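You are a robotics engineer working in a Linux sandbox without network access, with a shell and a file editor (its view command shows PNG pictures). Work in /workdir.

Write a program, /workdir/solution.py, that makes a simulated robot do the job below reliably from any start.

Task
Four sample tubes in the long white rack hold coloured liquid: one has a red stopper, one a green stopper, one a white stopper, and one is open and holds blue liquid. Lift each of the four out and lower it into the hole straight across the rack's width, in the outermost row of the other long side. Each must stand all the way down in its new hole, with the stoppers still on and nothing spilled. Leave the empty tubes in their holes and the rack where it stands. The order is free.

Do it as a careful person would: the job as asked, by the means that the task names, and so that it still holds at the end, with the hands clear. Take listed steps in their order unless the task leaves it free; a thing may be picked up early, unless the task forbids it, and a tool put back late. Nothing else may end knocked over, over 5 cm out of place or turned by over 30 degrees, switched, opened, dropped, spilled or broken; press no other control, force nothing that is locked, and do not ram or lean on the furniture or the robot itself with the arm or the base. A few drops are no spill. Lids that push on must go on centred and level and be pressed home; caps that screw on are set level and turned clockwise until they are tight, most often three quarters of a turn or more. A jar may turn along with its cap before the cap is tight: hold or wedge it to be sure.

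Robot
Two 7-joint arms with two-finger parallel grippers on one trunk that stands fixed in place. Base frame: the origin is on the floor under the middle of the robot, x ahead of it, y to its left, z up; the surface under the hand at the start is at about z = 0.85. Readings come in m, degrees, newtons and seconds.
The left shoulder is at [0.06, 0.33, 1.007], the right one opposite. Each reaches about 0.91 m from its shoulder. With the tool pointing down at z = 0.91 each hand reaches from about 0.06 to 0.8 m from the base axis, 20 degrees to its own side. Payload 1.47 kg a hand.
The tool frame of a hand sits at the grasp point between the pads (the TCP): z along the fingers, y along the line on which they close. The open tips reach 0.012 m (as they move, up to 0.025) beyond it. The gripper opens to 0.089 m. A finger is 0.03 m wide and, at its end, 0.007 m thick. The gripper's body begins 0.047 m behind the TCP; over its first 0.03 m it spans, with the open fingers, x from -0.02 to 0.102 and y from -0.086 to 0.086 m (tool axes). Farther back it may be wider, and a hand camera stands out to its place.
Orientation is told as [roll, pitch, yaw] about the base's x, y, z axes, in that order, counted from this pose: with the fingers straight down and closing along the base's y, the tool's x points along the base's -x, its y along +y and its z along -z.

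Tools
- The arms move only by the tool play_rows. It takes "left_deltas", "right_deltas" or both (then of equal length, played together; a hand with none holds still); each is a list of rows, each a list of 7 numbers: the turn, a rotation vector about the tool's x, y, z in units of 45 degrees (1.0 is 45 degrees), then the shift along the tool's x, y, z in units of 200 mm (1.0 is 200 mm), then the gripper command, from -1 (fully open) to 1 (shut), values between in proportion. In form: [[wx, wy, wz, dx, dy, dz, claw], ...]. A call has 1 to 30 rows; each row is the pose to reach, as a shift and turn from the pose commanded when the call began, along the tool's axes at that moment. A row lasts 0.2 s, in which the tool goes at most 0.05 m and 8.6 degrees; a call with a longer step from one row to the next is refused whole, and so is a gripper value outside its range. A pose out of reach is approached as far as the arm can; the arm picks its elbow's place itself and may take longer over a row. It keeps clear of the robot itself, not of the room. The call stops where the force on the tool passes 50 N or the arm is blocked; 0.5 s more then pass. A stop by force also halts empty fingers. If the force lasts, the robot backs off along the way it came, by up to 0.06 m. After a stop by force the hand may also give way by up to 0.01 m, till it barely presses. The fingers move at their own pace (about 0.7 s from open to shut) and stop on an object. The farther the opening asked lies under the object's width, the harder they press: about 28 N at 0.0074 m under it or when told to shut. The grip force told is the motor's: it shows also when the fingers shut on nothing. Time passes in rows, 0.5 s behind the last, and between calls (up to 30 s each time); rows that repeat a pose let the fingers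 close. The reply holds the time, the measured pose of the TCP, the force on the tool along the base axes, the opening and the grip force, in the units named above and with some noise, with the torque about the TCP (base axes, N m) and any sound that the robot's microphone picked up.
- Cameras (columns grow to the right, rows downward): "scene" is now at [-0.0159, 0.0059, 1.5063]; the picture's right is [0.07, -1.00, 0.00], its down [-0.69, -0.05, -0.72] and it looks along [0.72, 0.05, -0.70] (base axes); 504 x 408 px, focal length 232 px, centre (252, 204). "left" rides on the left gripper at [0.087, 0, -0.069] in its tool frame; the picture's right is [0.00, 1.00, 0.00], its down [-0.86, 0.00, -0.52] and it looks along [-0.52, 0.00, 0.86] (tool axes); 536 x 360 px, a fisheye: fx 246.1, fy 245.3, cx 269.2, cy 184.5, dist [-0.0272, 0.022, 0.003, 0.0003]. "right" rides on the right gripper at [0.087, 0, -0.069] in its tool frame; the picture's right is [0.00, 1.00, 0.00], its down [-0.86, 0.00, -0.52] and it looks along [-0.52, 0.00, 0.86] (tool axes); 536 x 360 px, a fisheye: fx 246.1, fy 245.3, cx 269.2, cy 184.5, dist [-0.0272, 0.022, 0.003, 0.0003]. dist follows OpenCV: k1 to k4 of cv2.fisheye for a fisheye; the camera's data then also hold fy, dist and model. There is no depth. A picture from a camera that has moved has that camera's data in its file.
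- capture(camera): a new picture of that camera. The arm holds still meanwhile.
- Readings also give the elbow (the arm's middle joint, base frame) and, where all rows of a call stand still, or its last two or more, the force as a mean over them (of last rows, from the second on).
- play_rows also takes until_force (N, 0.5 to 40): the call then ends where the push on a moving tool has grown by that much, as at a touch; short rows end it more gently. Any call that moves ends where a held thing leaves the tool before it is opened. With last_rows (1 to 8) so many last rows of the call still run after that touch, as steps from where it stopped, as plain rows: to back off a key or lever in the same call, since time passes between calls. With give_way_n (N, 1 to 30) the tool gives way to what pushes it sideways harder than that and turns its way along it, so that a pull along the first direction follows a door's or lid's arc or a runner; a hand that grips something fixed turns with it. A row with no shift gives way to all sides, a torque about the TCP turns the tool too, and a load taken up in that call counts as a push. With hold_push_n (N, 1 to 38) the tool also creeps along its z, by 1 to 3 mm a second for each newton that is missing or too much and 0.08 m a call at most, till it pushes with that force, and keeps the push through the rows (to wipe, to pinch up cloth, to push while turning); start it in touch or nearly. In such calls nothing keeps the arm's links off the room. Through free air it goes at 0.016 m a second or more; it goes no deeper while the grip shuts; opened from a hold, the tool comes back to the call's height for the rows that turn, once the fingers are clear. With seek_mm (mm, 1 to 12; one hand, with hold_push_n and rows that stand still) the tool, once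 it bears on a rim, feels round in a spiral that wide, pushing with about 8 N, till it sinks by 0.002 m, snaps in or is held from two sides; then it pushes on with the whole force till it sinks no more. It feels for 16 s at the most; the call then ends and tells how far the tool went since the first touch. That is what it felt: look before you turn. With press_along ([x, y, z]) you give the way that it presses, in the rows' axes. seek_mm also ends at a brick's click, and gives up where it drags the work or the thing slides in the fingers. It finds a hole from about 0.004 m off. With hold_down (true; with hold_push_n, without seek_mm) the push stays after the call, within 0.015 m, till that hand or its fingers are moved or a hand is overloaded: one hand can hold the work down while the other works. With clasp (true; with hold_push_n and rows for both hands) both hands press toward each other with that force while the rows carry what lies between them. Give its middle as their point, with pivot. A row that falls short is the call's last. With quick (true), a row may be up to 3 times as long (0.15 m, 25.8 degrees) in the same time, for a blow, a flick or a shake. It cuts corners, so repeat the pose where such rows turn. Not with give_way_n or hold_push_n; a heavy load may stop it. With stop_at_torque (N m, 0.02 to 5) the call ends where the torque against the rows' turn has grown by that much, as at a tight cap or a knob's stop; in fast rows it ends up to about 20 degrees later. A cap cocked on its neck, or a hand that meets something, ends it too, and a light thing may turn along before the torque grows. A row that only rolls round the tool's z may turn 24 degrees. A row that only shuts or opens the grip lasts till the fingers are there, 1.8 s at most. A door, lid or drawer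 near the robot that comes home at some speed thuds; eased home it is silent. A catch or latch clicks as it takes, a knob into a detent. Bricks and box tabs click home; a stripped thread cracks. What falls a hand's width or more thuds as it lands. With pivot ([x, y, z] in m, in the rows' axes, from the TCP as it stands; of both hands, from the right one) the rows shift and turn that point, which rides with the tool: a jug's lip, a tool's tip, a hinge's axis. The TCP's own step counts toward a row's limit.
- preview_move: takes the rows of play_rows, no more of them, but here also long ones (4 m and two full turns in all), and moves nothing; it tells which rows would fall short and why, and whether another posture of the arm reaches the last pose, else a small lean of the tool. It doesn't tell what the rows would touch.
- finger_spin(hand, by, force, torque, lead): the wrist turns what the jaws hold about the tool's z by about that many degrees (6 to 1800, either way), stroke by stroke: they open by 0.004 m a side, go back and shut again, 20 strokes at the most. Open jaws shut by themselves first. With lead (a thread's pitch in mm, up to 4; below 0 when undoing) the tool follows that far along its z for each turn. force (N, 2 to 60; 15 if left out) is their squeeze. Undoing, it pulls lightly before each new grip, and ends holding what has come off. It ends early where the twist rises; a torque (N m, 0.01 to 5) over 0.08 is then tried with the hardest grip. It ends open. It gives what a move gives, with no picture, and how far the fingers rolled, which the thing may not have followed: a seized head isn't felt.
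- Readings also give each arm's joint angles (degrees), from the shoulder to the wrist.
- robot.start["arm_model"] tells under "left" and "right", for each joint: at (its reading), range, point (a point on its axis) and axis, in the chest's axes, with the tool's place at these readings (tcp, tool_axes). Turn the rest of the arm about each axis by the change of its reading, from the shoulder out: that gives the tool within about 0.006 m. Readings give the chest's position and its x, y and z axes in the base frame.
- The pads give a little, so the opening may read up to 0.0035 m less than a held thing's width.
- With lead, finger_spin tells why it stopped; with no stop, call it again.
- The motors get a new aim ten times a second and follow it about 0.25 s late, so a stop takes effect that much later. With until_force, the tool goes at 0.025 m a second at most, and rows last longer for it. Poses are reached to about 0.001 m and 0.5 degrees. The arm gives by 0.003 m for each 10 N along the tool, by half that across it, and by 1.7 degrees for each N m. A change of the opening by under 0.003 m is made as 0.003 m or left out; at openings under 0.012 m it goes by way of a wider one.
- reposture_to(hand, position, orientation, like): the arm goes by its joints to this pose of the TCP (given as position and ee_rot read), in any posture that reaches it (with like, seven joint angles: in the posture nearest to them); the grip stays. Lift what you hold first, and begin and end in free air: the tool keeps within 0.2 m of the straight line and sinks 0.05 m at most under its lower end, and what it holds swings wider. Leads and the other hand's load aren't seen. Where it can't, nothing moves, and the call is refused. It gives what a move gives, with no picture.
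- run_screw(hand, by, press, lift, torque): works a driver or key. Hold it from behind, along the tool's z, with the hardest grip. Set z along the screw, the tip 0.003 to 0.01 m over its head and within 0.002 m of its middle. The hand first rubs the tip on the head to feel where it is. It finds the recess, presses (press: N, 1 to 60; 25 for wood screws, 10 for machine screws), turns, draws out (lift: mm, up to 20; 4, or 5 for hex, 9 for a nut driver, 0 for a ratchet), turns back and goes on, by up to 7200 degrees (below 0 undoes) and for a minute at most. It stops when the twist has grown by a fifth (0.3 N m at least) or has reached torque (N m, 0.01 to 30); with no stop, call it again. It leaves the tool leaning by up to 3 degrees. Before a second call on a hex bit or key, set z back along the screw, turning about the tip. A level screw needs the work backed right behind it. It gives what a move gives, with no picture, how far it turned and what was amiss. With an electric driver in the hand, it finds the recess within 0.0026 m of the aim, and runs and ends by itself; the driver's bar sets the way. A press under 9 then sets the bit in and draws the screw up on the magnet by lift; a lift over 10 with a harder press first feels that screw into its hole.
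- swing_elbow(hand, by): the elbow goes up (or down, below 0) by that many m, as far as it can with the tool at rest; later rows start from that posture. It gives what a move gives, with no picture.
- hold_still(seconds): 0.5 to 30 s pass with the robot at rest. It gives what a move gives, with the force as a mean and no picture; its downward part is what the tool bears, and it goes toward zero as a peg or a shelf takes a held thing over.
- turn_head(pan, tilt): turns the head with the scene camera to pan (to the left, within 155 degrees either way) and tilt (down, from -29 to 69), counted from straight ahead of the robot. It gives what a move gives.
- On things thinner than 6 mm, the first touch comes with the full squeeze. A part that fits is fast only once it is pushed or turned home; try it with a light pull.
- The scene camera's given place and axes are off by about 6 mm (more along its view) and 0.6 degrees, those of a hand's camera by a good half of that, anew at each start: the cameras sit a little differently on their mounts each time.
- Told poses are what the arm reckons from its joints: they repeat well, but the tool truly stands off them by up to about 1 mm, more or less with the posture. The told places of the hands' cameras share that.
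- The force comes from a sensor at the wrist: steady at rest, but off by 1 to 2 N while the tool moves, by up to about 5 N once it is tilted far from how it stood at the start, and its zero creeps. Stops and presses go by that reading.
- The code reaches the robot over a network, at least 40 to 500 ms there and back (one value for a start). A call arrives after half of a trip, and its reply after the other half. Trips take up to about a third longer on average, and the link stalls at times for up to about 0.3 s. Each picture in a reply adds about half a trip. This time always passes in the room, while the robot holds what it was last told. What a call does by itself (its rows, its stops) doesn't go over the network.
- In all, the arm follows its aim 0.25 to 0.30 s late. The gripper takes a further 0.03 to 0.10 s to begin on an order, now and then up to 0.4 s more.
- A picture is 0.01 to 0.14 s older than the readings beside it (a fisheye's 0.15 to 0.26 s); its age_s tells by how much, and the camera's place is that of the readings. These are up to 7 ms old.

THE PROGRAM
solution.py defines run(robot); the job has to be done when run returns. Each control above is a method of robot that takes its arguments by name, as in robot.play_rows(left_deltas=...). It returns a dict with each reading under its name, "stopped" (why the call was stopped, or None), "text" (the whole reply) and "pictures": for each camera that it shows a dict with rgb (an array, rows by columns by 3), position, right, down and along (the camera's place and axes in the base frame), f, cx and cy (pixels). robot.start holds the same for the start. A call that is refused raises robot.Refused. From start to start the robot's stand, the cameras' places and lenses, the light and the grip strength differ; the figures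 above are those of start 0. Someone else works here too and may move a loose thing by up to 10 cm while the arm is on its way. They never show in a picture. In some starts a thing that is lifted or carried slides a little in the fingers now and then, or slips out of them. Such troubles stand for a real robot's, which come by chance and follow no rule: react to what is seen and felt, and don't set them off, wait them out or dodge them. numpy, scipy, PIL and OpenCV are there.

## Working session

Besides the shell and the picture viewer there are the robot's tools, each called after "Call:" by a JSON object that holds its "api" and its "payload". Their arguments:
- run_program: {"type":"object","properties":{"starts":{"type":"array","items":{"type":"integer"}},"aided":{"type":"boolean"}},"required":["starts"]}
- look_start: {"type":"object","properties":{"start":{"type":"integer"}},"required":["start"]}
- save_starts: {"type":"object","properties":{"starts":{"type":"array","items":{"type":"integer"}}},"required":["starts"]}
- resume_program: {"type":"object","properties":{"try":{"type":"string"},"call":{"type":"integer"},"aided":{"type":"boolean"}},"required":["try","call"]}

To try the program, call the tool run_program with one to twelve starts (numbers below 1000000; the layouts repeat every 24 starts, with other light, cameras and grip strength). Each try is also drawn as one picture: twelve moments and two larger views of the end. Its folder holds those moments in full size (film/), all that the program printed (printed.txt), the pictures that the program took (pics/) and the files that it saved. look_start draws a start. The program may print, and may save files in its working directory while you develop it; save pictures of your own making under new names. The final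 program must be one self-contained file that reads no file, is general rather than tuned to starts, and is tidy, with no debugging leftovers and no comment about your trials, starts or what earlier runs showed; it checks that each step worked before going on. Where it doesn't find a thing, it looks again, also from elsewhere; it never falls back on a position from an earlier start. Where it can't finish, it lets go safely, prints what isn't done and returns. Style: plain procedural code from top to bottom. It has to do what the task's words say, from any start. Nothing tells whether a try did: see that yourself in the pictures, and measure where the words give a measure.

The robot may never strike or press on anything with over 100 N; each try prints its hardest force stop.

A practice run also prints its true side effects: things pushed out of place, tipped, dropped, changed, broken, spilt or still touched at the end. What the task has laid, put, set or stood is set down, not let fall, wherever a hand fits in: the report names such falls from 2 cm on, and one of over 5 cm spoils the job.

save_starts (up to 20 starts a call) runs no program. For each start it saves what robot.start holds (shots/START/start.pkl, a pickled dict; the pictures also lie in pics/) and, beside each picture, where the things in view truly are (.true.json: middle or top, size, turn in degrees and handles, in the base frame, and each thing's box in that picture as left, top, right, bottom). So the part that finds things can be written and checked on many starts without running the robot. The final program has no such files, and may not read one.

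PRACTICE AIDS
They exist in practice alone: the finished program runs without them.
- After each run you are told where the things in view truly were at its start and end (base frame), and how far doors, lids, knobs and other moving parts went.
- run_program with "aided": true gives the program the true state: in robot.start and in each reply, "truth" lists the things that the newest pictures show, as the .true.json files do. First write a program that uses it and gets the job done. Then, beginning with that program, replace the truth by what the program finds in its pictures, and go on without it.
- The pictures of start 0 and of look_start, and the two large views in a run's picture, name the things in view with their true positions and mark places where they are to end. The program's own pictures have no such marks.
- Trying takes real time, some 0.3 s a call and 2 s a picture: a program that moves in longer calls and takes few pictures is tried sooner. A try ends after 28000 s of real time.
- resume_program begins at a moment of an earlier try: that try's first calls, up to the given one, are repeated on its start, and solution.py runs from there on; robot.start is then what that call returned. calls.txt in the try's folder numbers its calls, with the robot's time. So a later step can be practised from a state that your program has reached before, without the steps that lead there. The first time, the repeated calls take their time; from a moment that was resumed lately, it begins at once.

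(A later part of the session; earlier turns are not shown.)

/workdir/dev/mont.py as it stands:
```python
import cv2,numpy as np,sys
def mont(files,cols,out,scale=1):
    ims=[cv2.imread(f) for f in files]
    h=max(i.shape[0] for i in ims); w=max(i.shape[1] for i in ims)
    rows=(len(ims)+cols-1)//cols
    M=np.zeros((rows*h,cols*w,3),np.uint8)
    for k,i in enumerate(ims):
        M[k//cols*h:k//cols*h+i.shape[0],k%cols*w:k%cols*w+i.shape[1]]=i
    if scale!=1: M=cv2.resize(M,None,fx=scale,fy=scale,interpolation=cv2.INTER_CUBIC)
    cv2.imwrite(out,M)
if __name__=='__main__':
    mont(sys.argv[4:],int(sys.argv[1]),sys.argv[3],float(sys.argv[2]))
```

View /workdir/view/scenes_a.png

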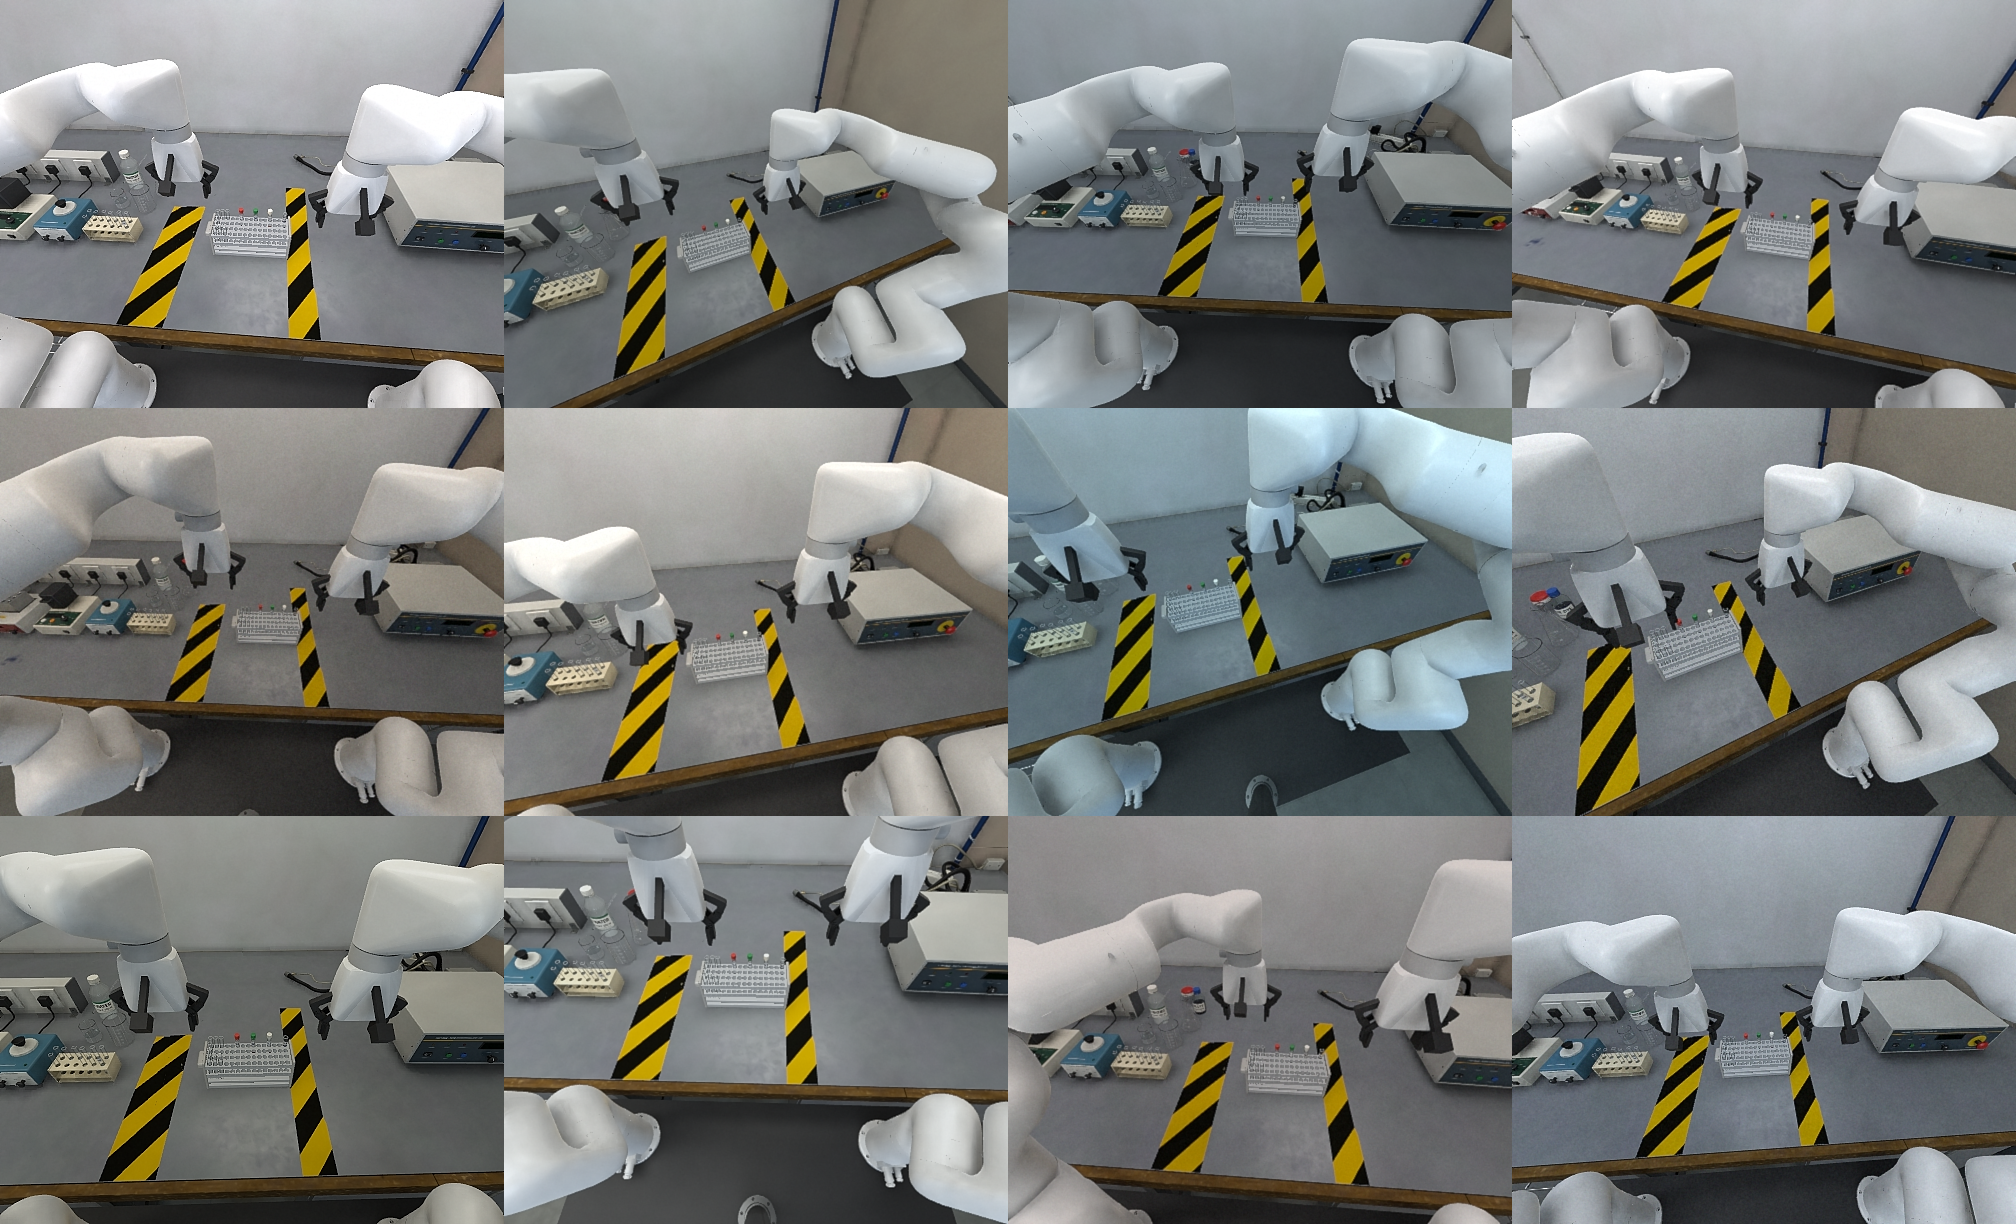

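View /workdir/view/left0.png

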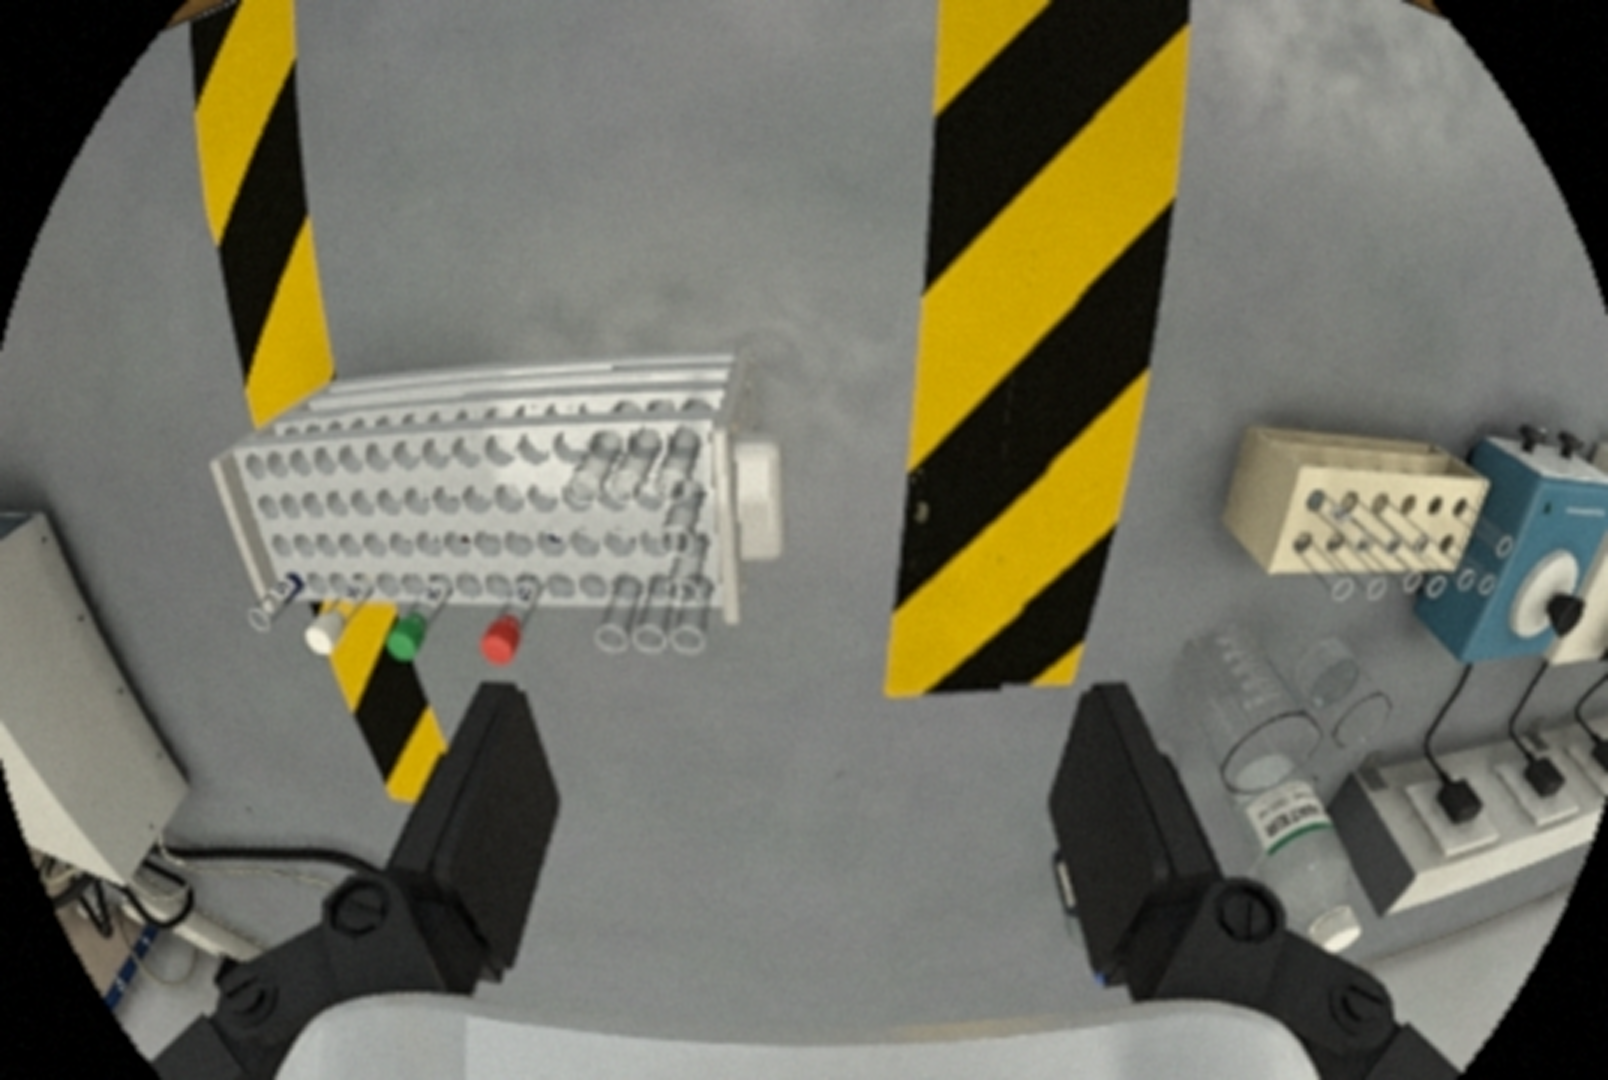

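```bash
cd /workdir; cat > dev/summ.py <<'E'
import json,pickle,glob,numpy as np
for s in range(24):
    d=pickle.load(open(f'shots/{s}/start.pkl','rb'))
    th={}
    for c in ('scene','left','right'):
        for t in json.load(open(f'shots/{s}/pics/000_{c}.true.json'))['things']:
            p=tuple(t.get('centre',t.get('top')))
            th[(t['name'],p)]=t
    print(s,'tubes',[p[:2] for (n,p) in th if n=='sample tube'],[n[-7:] for (n,p) in th if 'hole' in n], set(n for n,p in th if 'hole' not in n and 'tube' not in n), d['left_position'][2], d['right_position'][2])
E
python3 dev/summ.py; cat shots/0/pics/000_scene.true.json | head -c 600
python3 dev/mont.py 4 1 view/lefts_a.png $(for s in $(seq 12 23); do echo shots/$s/pics/000_left.png; done)
```

```text
0 tubes [(0.496, -0.057), (0.496, -0.011), (0.496, 0.035), (0.496, 0.081)] ['hole 15', 'hole 12', ' hole 9', ' hole 6'] set() 1.1346 1.1171
1 tubes [(0.496, -0.157), (0.496, -0.111), (0.496, -0.065), (0.496, -0.019)] ['hole 15', 'hole 12', ' hole 9', ' hole 6'] set() 1.2063 1.1175
2 tubes [(0.496, -0.107), (0.496, -0.061), (0.496, -0.015), (0.496, 0.031)] ['hole 15', 'hole 12', ' hole 9', ' hole 6'] set() 1.1448 1.1795
3 tubes [(0.496, -0.057), (0.496, -0.011), (0.496, 0.035), (0.496, 0.081)] ['hole 15', 'hole 12', ' hole 9', ' hole 6'] set() 1.174 1.1278
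4 tubes [(0.496, -0.157), (0.496, -0.111), (0.496, -0.065), (0.496, -0.019)] ['hole 15', 'hole 12', ' hole 9', ' hole 6'] set() 1.1981 1.1734
5 tubes [(0.496, -0.107), (0.496, -0.061), (0.496, -0.015), (0.496, 0.031)] ['hole 15', 'hole 12', ' hole 9', ' hole 6'] set() 1.11 1.1947
6 tubes [(0.496, -0.057), (0.496, -0.011), (0.496, 0.035), (0.496, 0.081)] ['hole 15', 'hole 12', ' hole 9', ' hole 6'] set() 1.1797 1.1581
7 tubes [(0.496, -0.157), (0.496, -0.111), (0.496, -0.065), (0.496, -0.019)] ['hole 15', 'hole 12', ' hole 9', ' hole 6'] set() 1.1729 1.0995
8 tubes [(0.496, -0.107), (0.496, -0.061), (0.496, -0.015), (0.496, 0.031)] ['hole 15', 'hole 12', ' hole 9', ' hole 6'] set() 1.1705 1.1594
9 tubes [(0.496, -0.057), (0.496, -0.011), (0.496, 0.035), (0.496, 0.081)] ['hole 15', 'hole 12', ' hole 9', ' hole 6'] set() 1.1701 1.1829
10 tubes [(0.496, -0.157), (0.496, -0.11), (0.496, -0.065), (0.496, -0.019)] ['hole 15', 'hole 12', ' hole 9', ' hole 6'] set() 1.1452 1.2061
11 tubes [(0.496, -0.107), (0.496, -0.061), (0.496, -0.015), (0.496, 0.031)] ['hole 15', 'hole 12', ' hole 9', ' hole 6'] set() 1.1279 1.1371
12 tubes [(0.496, -0.057), (0.496, -0.011), (0.496, 0.035), (0.496, 0.081)] ['hole 15', 'hole 12', ' hole 9', ' hole 6'] set() 1.1391 1.1143
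13 tubes [(0.496, -0.157), (0.496, -0.111), (0.496, -0.065), (0.496, -0.019)] ['hole 15', 'hole 12', ' hole 9', ' hole 6'] set() 1.147 1.1204
14 tubes [(0.496, -0.107), (0.496, -0.061), (0.496, -0.015), (0.496, 0.031)] ['hole 15', 'hole 12', ' hole 9', ' hole 6'] set() 1.1659 1.182
15 tubes [(0.496, -0.157), (0.496, -0.111), (0.496, -0.065), (0.496, -0.019)] ['hole 15', 'hole 12', ' hole 9', ' hole 6'] set() 1.1041 1.1182
16 tubes [(0.496, -0.107), (0.496, -0.061), (0.496, -0.015), (0.496, 0.031)] ['hole 15', 'hole 12', ' hole 9', ' hole 6'] set() 1.1389 1.1798
17 tubes [(0.496, -0.107), (0.496, -0.061), (0.496, -0.015), (0.496, 0.031)] ['hole 15', 'hole 12', ' hole 9', ' hole 6'] set() 1.0985 1.0984
18 tubes [(0.496, -0.107), (0.496, -0.061), (0.496, -0.015), (0.496, 0.031)] ['hole 15', 'hole 12', ' hole 9', ' hole 6'] set() 1.1296 1.1483
19 tubes [(0.496, -0.107), (0.496, -0.061), (0.496, -0.015), (0.496, 0.031)] ['hole 15', 'hole 12', ' hole 9', ' hole 6'] set() 1.1193 1.1295
20 tubes [(0.496, -0.107), (0.496, -0.061), (0.496, -0.015), (0.496, 0.031)] ['hole 15', 'hole 12', ' hole 9', ' hole 6'] set() 1.1199 1.1681
21 tubes [(0.496, -0.107), (0.496, -0.061), (0.496, -0.015), (0.496, 0.031)] ['hole 15', 'hole 12', ' hole 9', ' hole 6'] set() 1.1342 1.2064
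22 tubes [(0.496, -0.107), (0.496, -0.061), (0.496, -0.015), (0.496, 0.031)] ['hole 15', 'hole 12', ' hole 9', ' hole 6'] set() 1.1564 1.1135
23 tubes [(0.496, -0.107), (0.496, -0.061), (0.496, -0.015), (0.496, 0.031)] ['hole 15', 'hole 12', ' hole 9', ' hole 6'] set() 1.1367 1.1691
{"time_s": 0.0, "things": [{"name": "sample tube", "centre": [0.496, -0.057, 0.937], "size": [0.012, 0.012, 0.1], "yaw": -90.0, "tilt": 1, "foot_top_z": [0.887, 0.988], "box": [281, 213, 287, 234]}, {"name": "white rack front row hole 15", "top": [0.432, -0.057, 0.887], "size": [0.014, 0.014], "yaw": -90.0}, {"name": "sample tube", "centre": [0.496, -0.011, 0.937], "size": [0.012, 0.012, 0.1], "yaw": -90.0, "tilt": 1, "foot_top_z": [0.887, 0.988], "box": [267, 216, 272, 234]}, {"name": "white rack front row hole 12", "top": [0.432, -0.011, 0.887], "size": [0.014, 0.014], "yaw": -90.0}, {"name"
```

View /workdir/view/lefts_a.png

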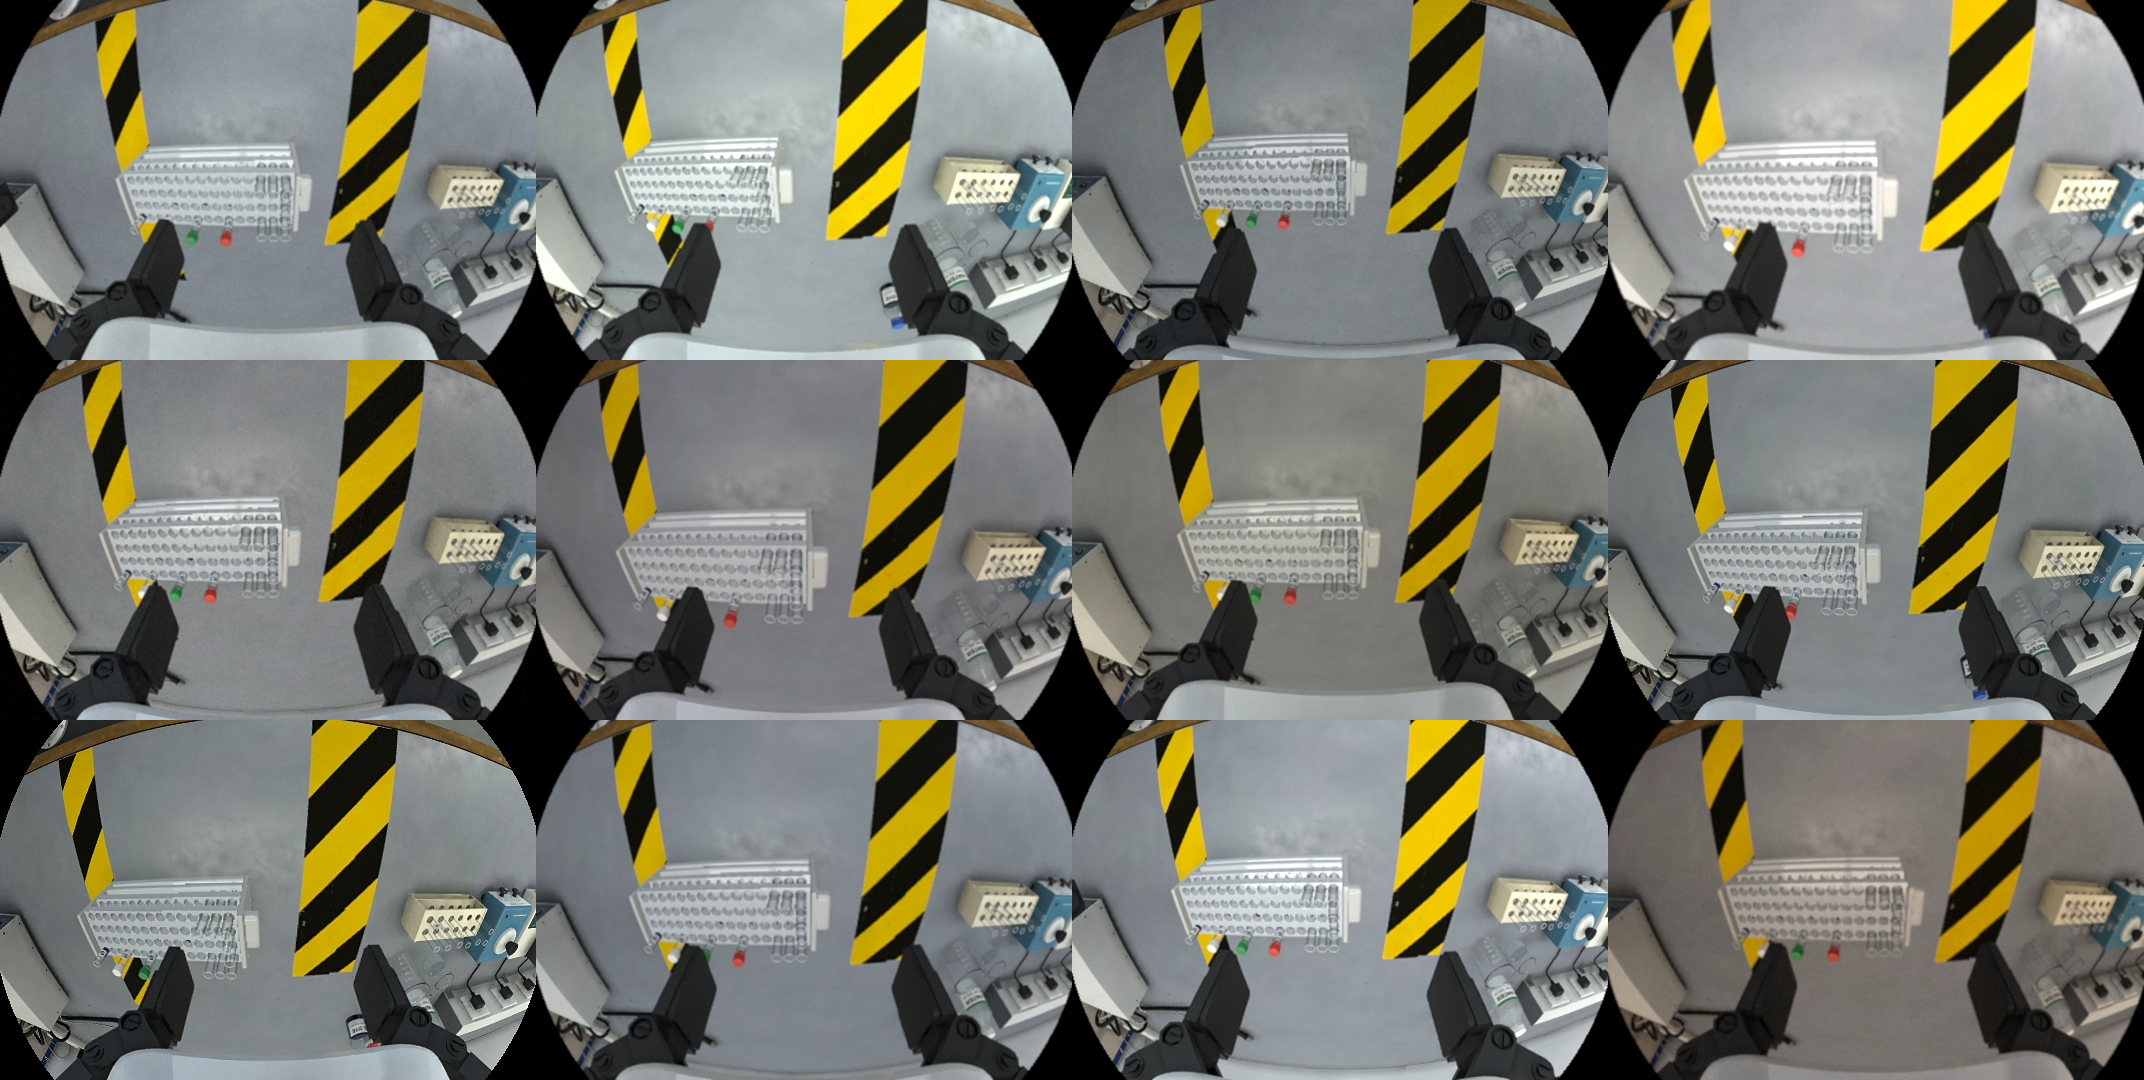

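```bash
cd /workdir; cat > dev/base.py <<'E'
import numpy as np, pickle, time
from scipy.spatial.transform import Rotation as Rot
R0=np.diag([-1.,1.,-1.])
S={}
def rot(rpy): return Rot.from_euler('xyz',rpy,degrees=True).as_matrix()@R0
def pose(h): return np.array(S['r'][h+'_position']),rot(S['r'][h+'_ee_rot'])
def claw(w): return float(np.clip(1-2*w/0.089,-1,1))
def move(robot,h,p,R=None,w=None,step=0.04,hold=1,**kw):
    p0,Rc=pose(h)
    if R is None: R=Rc
    if w is not None: S[h+'w']=w
    d=Rc.T@(np.array(p)-p0); rv=Rot.from_matrix(Rc.T@R).as_rotvec(degrees=True)
    n=int(max(1,np.ceil(np.linalg.norm(d)/step),np.ceil(np.linalg.norm(rv)/8)))
    rows=[[*(rv*k/n/45),*(d*k/n/0.2),claw(S.get(h+'w',0.089))] for k in list(range(1,n+1))+[n]*hold]
    S['r']=robot.play_rows(**{h+'_deltas':[[float(x) for x in r] for r in rows]},**kw)
    return S['r']
LOG=[]
def snap(robot,cam,tag=''):
    r=robot.capture(camera=cam)
    S['r']={**S['r'],**r}
    LOG.append(dict(tag=tag,cam=cam,r=r))
    return r['pictures'][cam]
def dump(): pickle.dump(LOG,open('log.pkl','wb'))
E
cat dev/base.py > solution.py; cat >> solution.py <<'E'
def run(robot):
    S['r']=robot.start
    tr=robot.start['truth']
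    print(tr)
    tr=tr if isinstance(tr,list) else tr['things']
    ys=sorted(set(t['centre'][1] for t in tr if t['name']=='sample tube'))
    yc=ys[0]+0.107
    r=move(robot,'right',[0.35,-0.35,1.2],rot([0,0,0]))
    print(r['text'],list(r.keys()),list(r['pictures'].keys()))
    for p,e,w in [([0.47,yc,1.15],[0,0,0],0.089),([0.52,yc,1.08],[0,0,0],0.089),([0.52,yc-0.05,1.05],[0,0,0],0.089),
                ([0.52,yc-0.05,1.05],[0,0,-40],0.089),([0.52,yc-0.05,1.05],[0,0,40],0.089),
                ([0.55,yc-0.05,1.06],[0,25,0],0.089),([0.45,yc-0.05,1.06],[0,-25,0],0.089),
                ([0.496,ys[2],1.04],[0,0,0],0.03),([0.496,ys[2],1.04],[0,0,0],0.0),([0.496,ys[2],1.04],[0,0,0],0.012)]:
        t=time.time()
        r=move(robot,'left',p,rot(e),w,hold=2)
        print(p,e,r['text'],list(r['pictures'].keys()),time.time()-t)
        snap(robot,'left')
        print(S['r']['text'])
    r=move(robot,'right',[0.46,yc-0.27,1.03],rot([0,0,0]))
    r=move(robot,'right',[0.48,yc-0.2,1.03],rot([0,0,90]))
    print(r['text'])
    snap(robot,'right')
    snap(robot,'scene')
    dump()
E
```

```text
(no output)
```

Call:
{"api": "run_program", "payload": {"starts": [0], "aided": true}}

```text
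start 0: the program ran to its end; ended at 35 s after 25 calls; force stops 0; side effects: none; picture: runs/004_start0/film.png
truly, at the start (base frame, m): sample tube middle [0.496, -0.057, 0.937], turned -90.0 degrees; white rack front row hole 15 top [0.432, -0.057, 0.887], turned -90.0 degrees; sample tube middle [0.496, -0.011, 0.937], turned -90.0 degrees; white rack front row hole 12 top [0.432, -0.011, 0.887], turned -90.0 degrees; sample tube middle [0.496, 0.035, 0.937], turned -90.0 degrees; white rack front row hole 9 top [0.431, 0.034, 0.887], turned -90.0 degrees; sample tube middle [0.496, 0.081, 0.937], turned -90.0 degrees; white rack front row hole 6 top [0.431, 0.08, 0.887], turned -90.0 degrees; tube stopper middle [0.496, 0.081, 0.989], turned -90.0 degrees; glass test tube middle [0.432, 0.156, 0.937], turned -90.0 degrees; glass test tube middle [0.453, 0.156, 0.937], turned -90.0 degrees; glass test tube middle [0.432, 0.141, 0.937], turned -90.0 degrees; glass test tube middle [0.475, 0.156, 0.937], turned -90.0 degrees; glass test tube middle [0.432, 0.126, 0.937], turned -90.0 degrees; glass test tube middle [0.497, 0.156, 0.937], turned -90.0 degrees; glass test tube middle [0.497, 0.141, 0.937], turned -90.0 degrees
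truly, at the end (base frame, m): sample tube middle [0.496, -0.057, 0.937], turned -90.0 degrees; white rack front row hole 15 top [0.432, -0.057, 0.887], turned -90.0 degrees; sample tube middle [0.496, -0.011, 0.937], turned -90.0 degrees; white rack front row hole 12 top [0.432, -0.011, 0.887], turned -90.0 degrees; sample tube middle [0.496, 0.035, 0.937], turned -90.0 degrees; white rack front row hole 9 top [0.431, 0.034, 0.887], turned -90.0 degrees; sample tube middle [0.496, 0.081, 0.937], turned -90.0 degrees; white rack front row hole 6 top [0.431, 0.08, 0.887], turned -90.0 degrees; tube stopper middle [0.496, 0.036, 0.989], turned -90.0 degrees; tube stopper middle [0.496, -0.01, 0.989], turned -90.0 degrees; tube stopper middle [0.496, 0.081, 0.989], turned -90.0 degrees; glass test tube middle [0.497, 0.126, 0.937], turned -90.0 degrees; glass test tube middle [0.497, 0.141, 0.937], turned -90.0 degrees; white test tube rack middle [0.464, 0.059, 0.908], turned -90.0 degrees; glass test tube middle [0.432, 0.126, 0.937], turned -90.0 degrees; glass test tube middle [0.497, 0.156, 0.937], turned -90.0 degrees
: 22.1
left_joint angles: [8.1, 10.3, 28.9, 93.8, -5.0, 77.0, -142.1]
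left_elbow: [0.153, 0.291, 1.287]
right_position: [0.3501, -0.35, 1.2001]
right_ee_rot: [0.0, -0.1, 0.1]
right_force: [-0.2, -0.2, 0.1]
right_mean force: [-0.22, -0.1, 0.03]
right_ft_torque: [0.03, -0.03, 0.01]
right_width: 0.0887
right_grasp_force: 0.1
right_joint angles: [61.3, -42.0, -33.1, 103.6, -23.2, 111.6, -153.7]
right_elbow: [0.0066, -0.487, 1.2539]
left joints allow a turn about the tool's z of: [30.0, -320.0]
chest position: [0.0002, -0.0001, 1.0071]
chest axes: [[1.0, 0.0, 0.0], [0.0, 1.0, 0.0], [0.0, 0.0, 1.0]]
head pan, tilt: [3.9, 44.0] [] 1.7381794452667236
taken
[0.496, 0.035, 1.04] [0, 0, 0] t: 27.7
left_position: [0.4964, 0.0354, 1.0398]
left_ee_rot: [0.3, -0.1, -0.3]
left_force: [-0.1, 0.0, 0.5]
left_mean force: [0.03, -0.04, 0.55]
left_ft_torque: [-0.01, -0.03, 0.0]
left_width: 0.0119
left_grasp_force: 0.1
left_joint angles: [8.2, 10.6, 28.9, 93.4, -5.6, 77.5, -142.3]
left_elbow: [0.155, 0.2911, 1.287]
right_position: [0.3501, -0.35, 1.2001]
right_ee_rot: [0.0, -0.1, 0.1]
right_force: [-0.2, -0.1, 0.0]
right_mean force: [-0.23, -0.03, 0.02]
right_ft_torque: [0.01, -0.03, 0.0]
right_width: 0.0887
right_grasp_force: 0.2
right_joint angles: [61.3, -42.0, -33.1, 103.6, -23.2, 111.6, -153.7]
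right_elbow: [0.0066, -0.487, 1.2539]
left joints allow a turn about the tool's z of: [30.0, -320.0]
chest position: [0.0002, -0.0001, 1.0071]
chest axes: [[1.0, 0.0, 0.0], [0.0, 1.0, 0.0], [0.0, 0.0, 1.0]]
head pan, tilt: [3.9, 44.0] [] 2.1544034481048584
taken
t: 33.9
left_position: [0.4961, 0.0359, 1.0395]
left_ee_rot: [0.3, -0.1, -0.3]
left_force: [-0.2, -0.2, 0.3]
left_ft_torque: [0.03, -0.03, -0.01]
left_width: 0.0119
left_grasp_force: 0.1
left_joint angles: [8.2, 10.5, 28.9, 93.5, -5.5, 77.4, -142.4]
left_elbow: [0.154, 0.2909, 1.2871]
right_position: [0.4759, -0.162, 1.0291]
right_ee_rot: [0.2, -0.2, 73.8]
right_force: [-0.3, 0.3, 0.1]
right_ft_torque: [-0.04, -0.02, 0.0]
right_width: 0.0887
right_grasp_force: 0.0
right_joint angles: [159.0, -101.6, -34.7, 104.7, -88.6, 145.8, -175.3]
right_elbow: [0.3471, -0.4081, 0.9899]
right hand out of reach, approached as far as the arm can: row 11 (row 11: joint 7 at its end (1 is at the shoulder); short by 0.007 m and 9.0 degrees)
right joints allow a turn about the tool's z of: [350.0, 0.0]
chest position: [0.0002, -0.0, 1.0071]
chest axes: [[1.0, 0.0001, 0.0], [-0.0001, 1.0, -0.0001], [0.0, 0.0001, 1.0]]
head pan, tilt: [3.9, 44.0]
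```

```bash
cd /workdir; ls runs/004_start0 runs/004_start0/*/; cat runs/004_start0/calls.txt; grep -E "^\[|left_pos|left_ee|left_width|out of reach|allow" runs/004_start0/printed.txt | cut -c1-200; python3 dev/mont.py 3 1.25 view/a.png runs/004_start0/pics/*.png
```

```text
runs/004_start0:
calls.txt
film
film.png
log.pkl
pics
printed.txt
solution.py

runs/004_start0/film/:
00_0s.png
01_7s.png
02_7s.png
03_12s.png
04_18s.png
05_18s.png
06_24s.png
07_24s.png
08_31s.png
09_35s.png
10_35s.png
11_35s.png

runs/004_start0/pics/:
000_left.json
000_left.png
000_right.json
000_right.png
000_scene.json
000_scene.png
003_left.json
003_left.png
006_left.json
006_left.png
008_left.json
008_left.png
011_left.json
011_left.png
013_left.json
013_left.png
016_left.json
016_left.png
018_left.json
018_left.png
021_left.json
021_left.png
023_left.json
023_left.png
025_left.json
025_left.png
029_right.json
029_right.png
030_scene.json
030_scene.png
1 2.1 s play_rows
2 4.3 s play_rows
3 4.7 s capture
4 6.7 s play_rows
5 7.0 s capture
6 8.9 s play_rows
7 9.2 s capture
8 11.8 s play_rows
9 12.2 s capture
10 15.6 s play_rows
11 15.9 s capture
12 18.0 s play_rows
13 18.4 s capture
14 21.1 s play_rows
15 21.4 s capture
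16 23.7 s play_rows
17 24.1 s capture
18 25.7 s play_rows
19 26.1 s capture
20 27.7 s play_rows
21 28.0 s capture
22 30.6 s play_rows
23 33.9 s play_rows
24 34.2 s capture
25 34.7 s capture
[{'name': 'sample tube', 'centre': [0.496, -0.057, 0.937], 'size': [0.012, 0.012, 0.1], 'yaw': -90.0, 'tilt': 1, 'foot_top_z': [0.887, 0.988]}, {'name': 'white rack front row hole 15', 'top': [0.432, 
left_position: [0.4163, 0.2024, 1.1346]
left_ee_rot: [0.0, 0.0, -0.1]
left_width: 0.0887
right joints allow a turn about the tool's z of: [360.0, -70.0]
head pan, tilt: [3.9, 44.0] ['stopped', 'text', 't', 'left_position', 'left_ee_rot', 'left_force', 'left_ft_torque', 'left_width', 'left_grasp_force', 'left_joint angles', 'left_elbow', 'right_positio
[0.47, 0.049999999999999996, 1.15] [0, 0, 0] t: 4.3
left_position: [0.4707, 0.0506, 1.15]
left_ee_rot: [0.0, 0.0, -0.1]
left_width: 0.0887
left joints allow a turn about the tool's z of: [20.0, -360.0]
[0.52, 0.049999999999999996, 1.08] [0, 0, 0] t: 6.7
left_position: [0.5199, 0.0499, 1.0797]
left_ee_rot: [0.0, 0.0, 0.0]
left_width: 0.0887
left joints allow a turn about the tool's z of: [20.0, -360.0]
[0.52, -6.938893903907228e-18, 1.05] [0, 0, 0] t: 8.9
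left_position: [0.5198, -0.0005, 1.0499]
left_ee_rot: [0.0, 0.0, -0.1]
left_width: 0.0887
left joints allow a turn about the tool's z of: [20.0, -350.0]
[0.52, -6.938893903907228e-18, 1.05] [0, 0, -40] t: 11.8
left_position: [0.5199, 0.0005, 1.0508]
left_ee_rot: [-0.1, -0.1, -39.7]
left_width: 0.0887
left joints allow a turn about the tool's z of: [0.0, -360.0]
[0.52, -6.938893903907228e-18, 1.05] [0, 0, 40] t: 15.6
left_position: [0.5205, -0.0003, 1.05]
left_ee_rot: [0.0, 0.1, 39.9]
left_width: 0.0887
left joints allow a turn about the tool's z of: [80.0, -280.0]
[0.55, -6.938893903907228e-18, 1.06] [0, 25, 0] t: 18.0
left_position: [0.5417, 0.0009, 1.0572]
left_ee_rot: [1.6, 18.8, 10.6]
left_width: 0.0887
left hand out of reach, approached as far as the arm can: row 5 (row 5: the arm is stretched; short by 0.004 m and 4.0 degrees)
left joints allow a turn about the tool's z of: [50.0, -310.0]
[0.45, -6.938893903907228e-18, 1.06] [0, -25, 0] t: 21.1
left_position: [0.4496, 0.0002, 1.0593]
left_ee_rot: [0.1, -24.8, -0.4]
left_width: 0.0887
left joints allow a turn about the tool's z of: [50.0, -350.0]
[0.496, 0.035, 1.04] [0, 0, 0] t: 23.7
left_position: [0.4965, 0.0353, 1.0403]
left_ee_rot: [0.3, -0.1, 0.2]
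left_width: 0.0296
left joints allow a turn about the tool's z of: [30.0, -320.0]
[0.496, 0.035, 1.04] [0, 0, 0] t: 25.7
left_position: [0.4955, 0.0343, 1.0403]
left_ee_rot: [-0.2, -0.1, 0.2]
left_width: 0.0
left joints allow a turn about the tool's z of: [30.0, -320.0]
[0.496, 0.035, 1.04] [0, 0, 0] t: 27.7
left_position: [0.4964, 0.0354, 1.0398]
left_ee_rot: [0.3, -0.1, -0.3]
left_width: 0.0119
left joints allow a turn about the tool's z of: [30.0, -320.0]
left_position: [0.4961, 0.0359, 1.0395]
left_ee_rot: [0.3, -0.1, -0.3]
left_width: 0.0119
right hand out of reach, approached as far as the arm can: row 11 (row 11: joint 7 at its end (1 is at the shoulder); short by 0.007 m and 9.0 degrees)
right joints allow a turn about the tool's z of: [350.0, 0.0]
```

View /workdir/view/a.png

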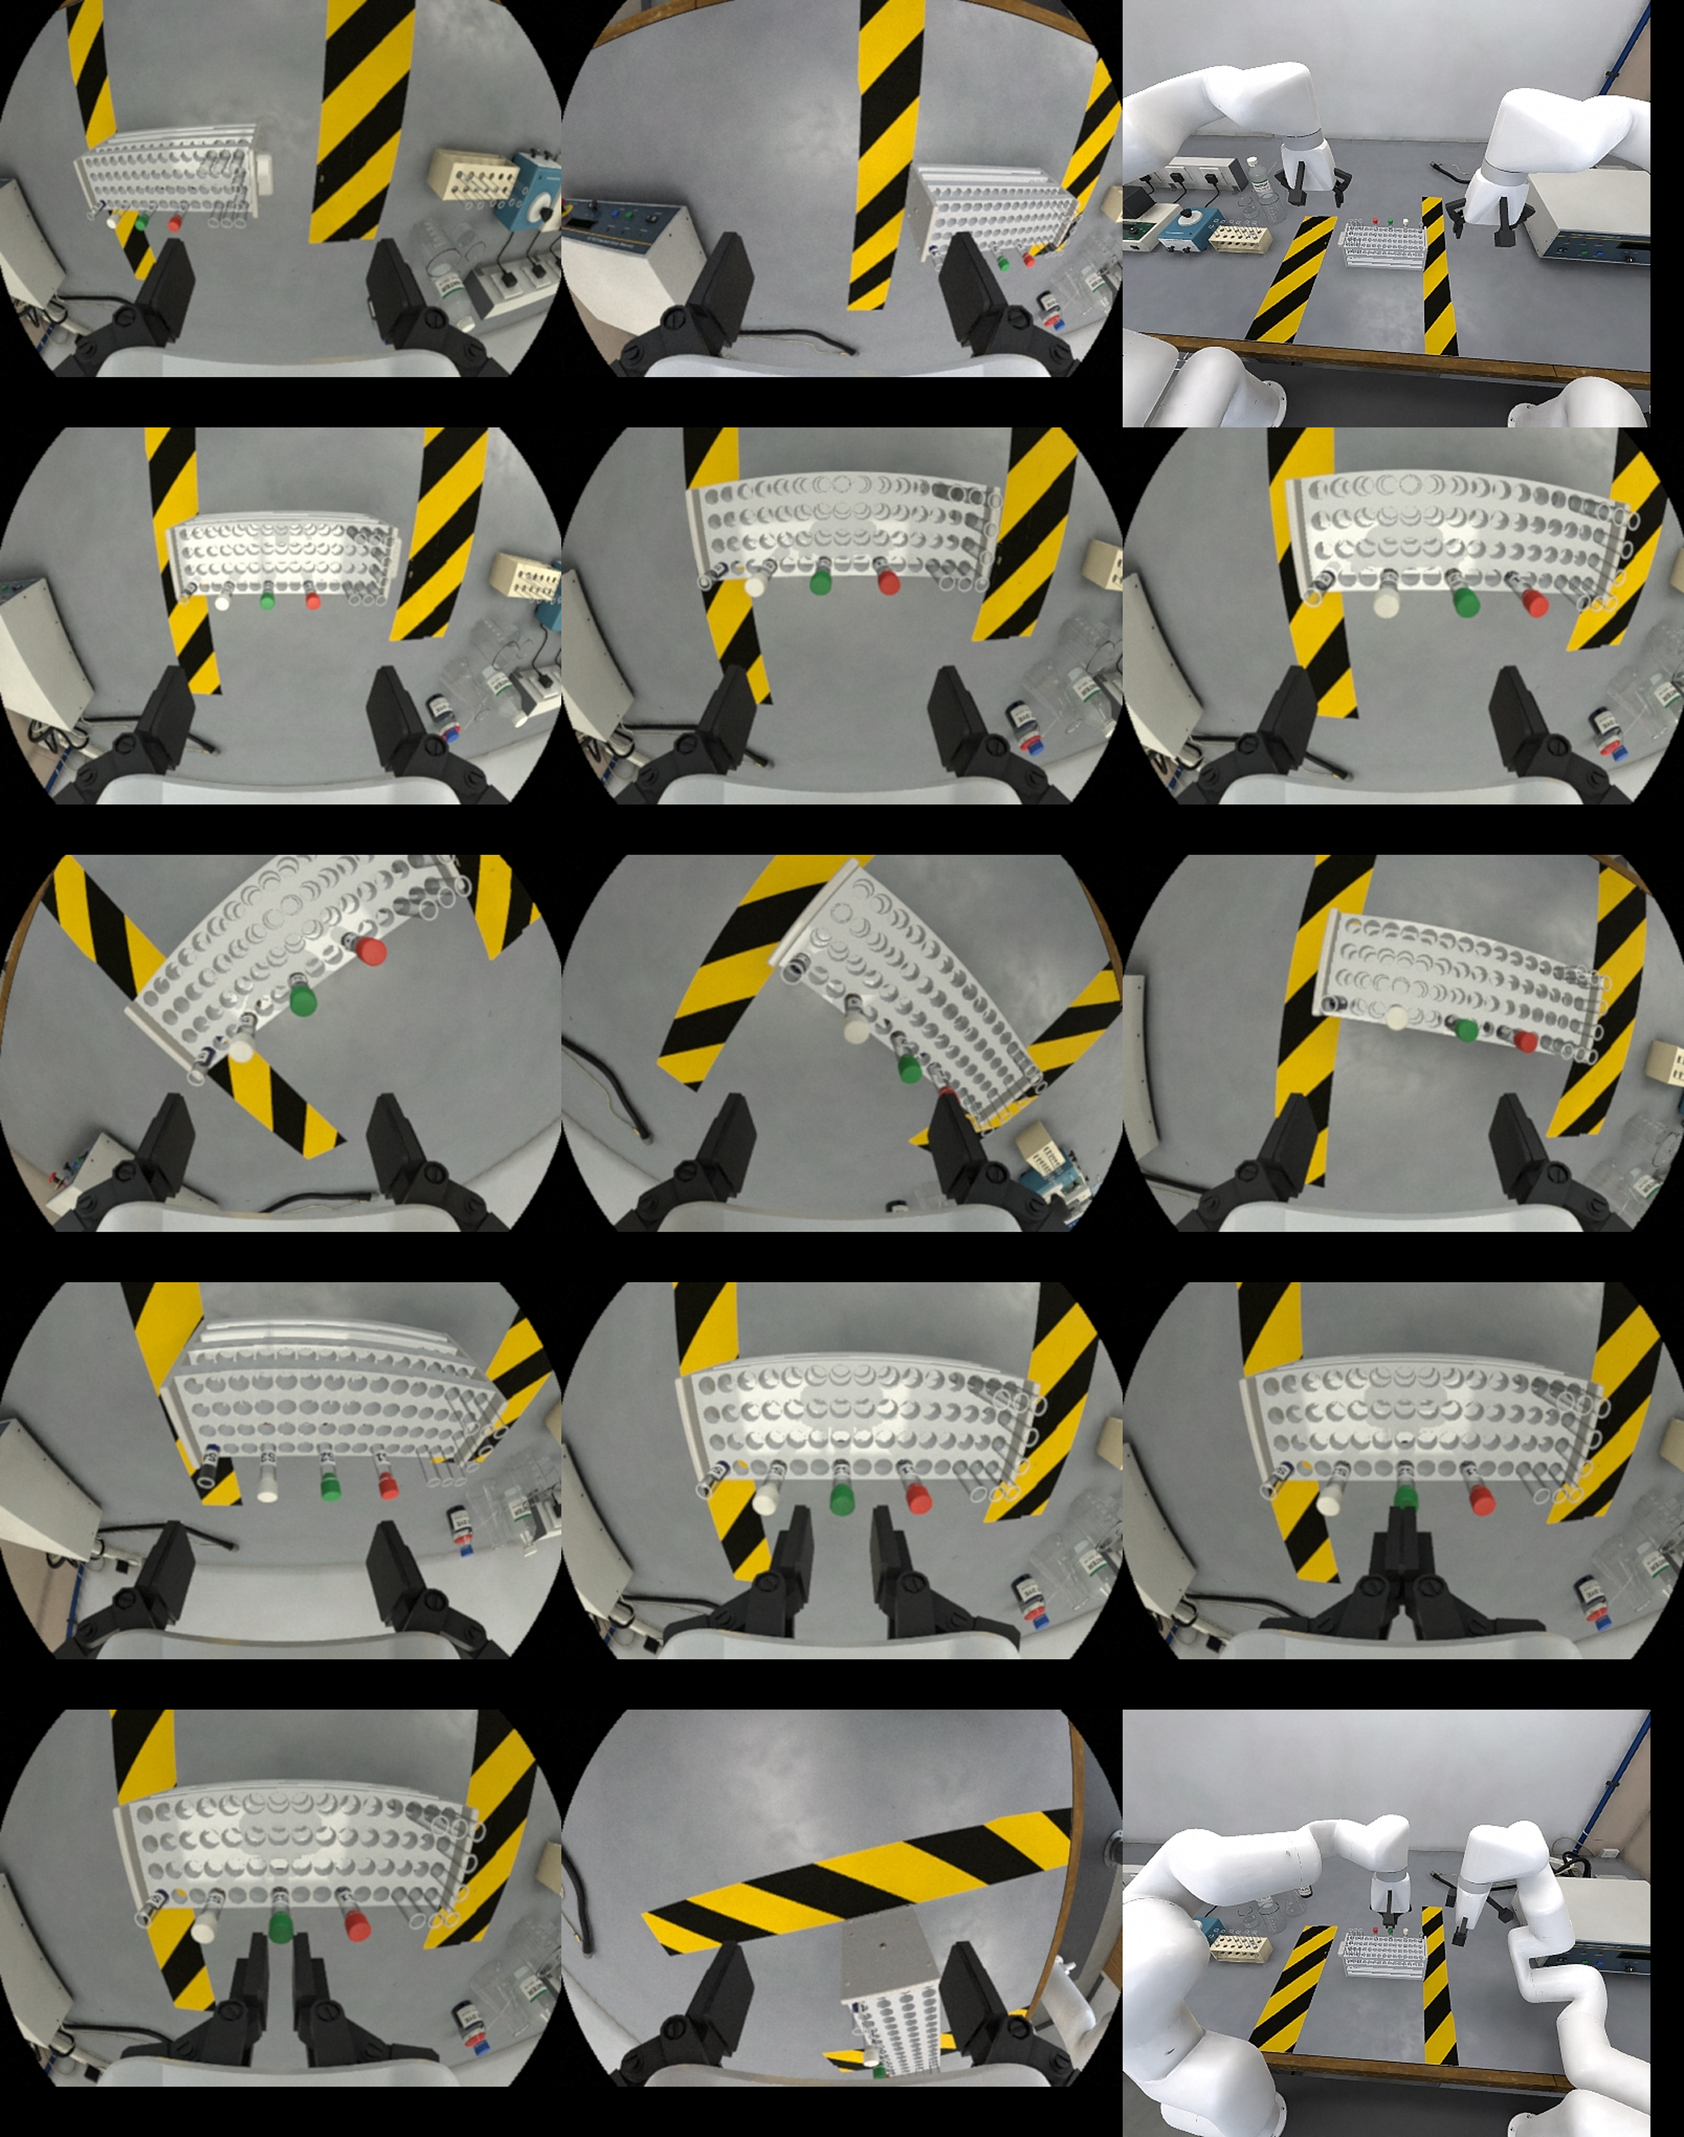

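```bash
cd /workdir; python3 - <<'E'
import cv2,numpy as np
a=cv2.imread('runs/004_start0/pics/018_left.png')[20:230,130:500]
b=cv2.imread('runs/004_start0/pics/021_left.png')[50:260,100:470]
cv2.imwrite('view/a.png',cv2.resize(np.vstack([a,b]),None,fx=4,fy=4,interpolation=cv2.INTER_CUBIC))
E
python3 - <<'E'
import pickle
L=pickle.load(open('/workdir/runs/004_start0/log.pkl','rb'))
print(L[0]['r'].keys())
seen={}
for l in L:
    for t in l['r']['truth']: seen[t['name']]=t
for k,v in seen.items(): print(v)
E
```

```text
dict_keys(['stopped', 'text', 'taken', 'truth', 'pictures'])
{'name': 'sample tube', 'centre': [0.496, 0.081, 0.937], 'size': [0.012, 0.012, 0.1], 'yaw': -90.0, 'tilt': 1, 'foot_top_z': [0.887, 0.988]}
{'name': 'white rack front row hole 15', 'top': [0.432, -0.057, 0.887], 'size': [0.014, 0.014], 'yaw': -90.0}
{'name': 'white rack front row hole 12', 'top': [0.432, -0.011, 0.887], 'size': [0.014, 0.014], 'yaw': -90.0}
{'name': 'white rack front row hole 9', 'top': [0.431, 0.034, 0.887], 'size': [0.014, 0.014], 'yaw': -90.0}
{'name': 'white rack front row hole 6', 'top': [0.431, 0.08, 0.887], 'size': [0.014, 0.014], 'yaw': -90.0}
{'name': 'tube stopper', 'centre': [0.496, 0.081, 0.989], 'size': [0.014, 0.014, 0.019], 'yaw': -90.0, 'tilt': 1, 'foot_top_z': [0.98, 0.999]}
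{'name': 'glass test tube', 'centre': [0.497, 0.156, 0.937], 'size': [0.012, 0.012, 0.1], 'yaw': -90.0, 'tilt': 1, 'foot_top_z': [0.887, 0.988]}
{'name': 'white test tube rack', 'centre': [0.464, 0.059, 0.908], 'size': [0.268, 0.086, 0.116], 'yaw': -90.0, 'tilt': 0, 'foot_top_z': [0.85, 0.966]}
```

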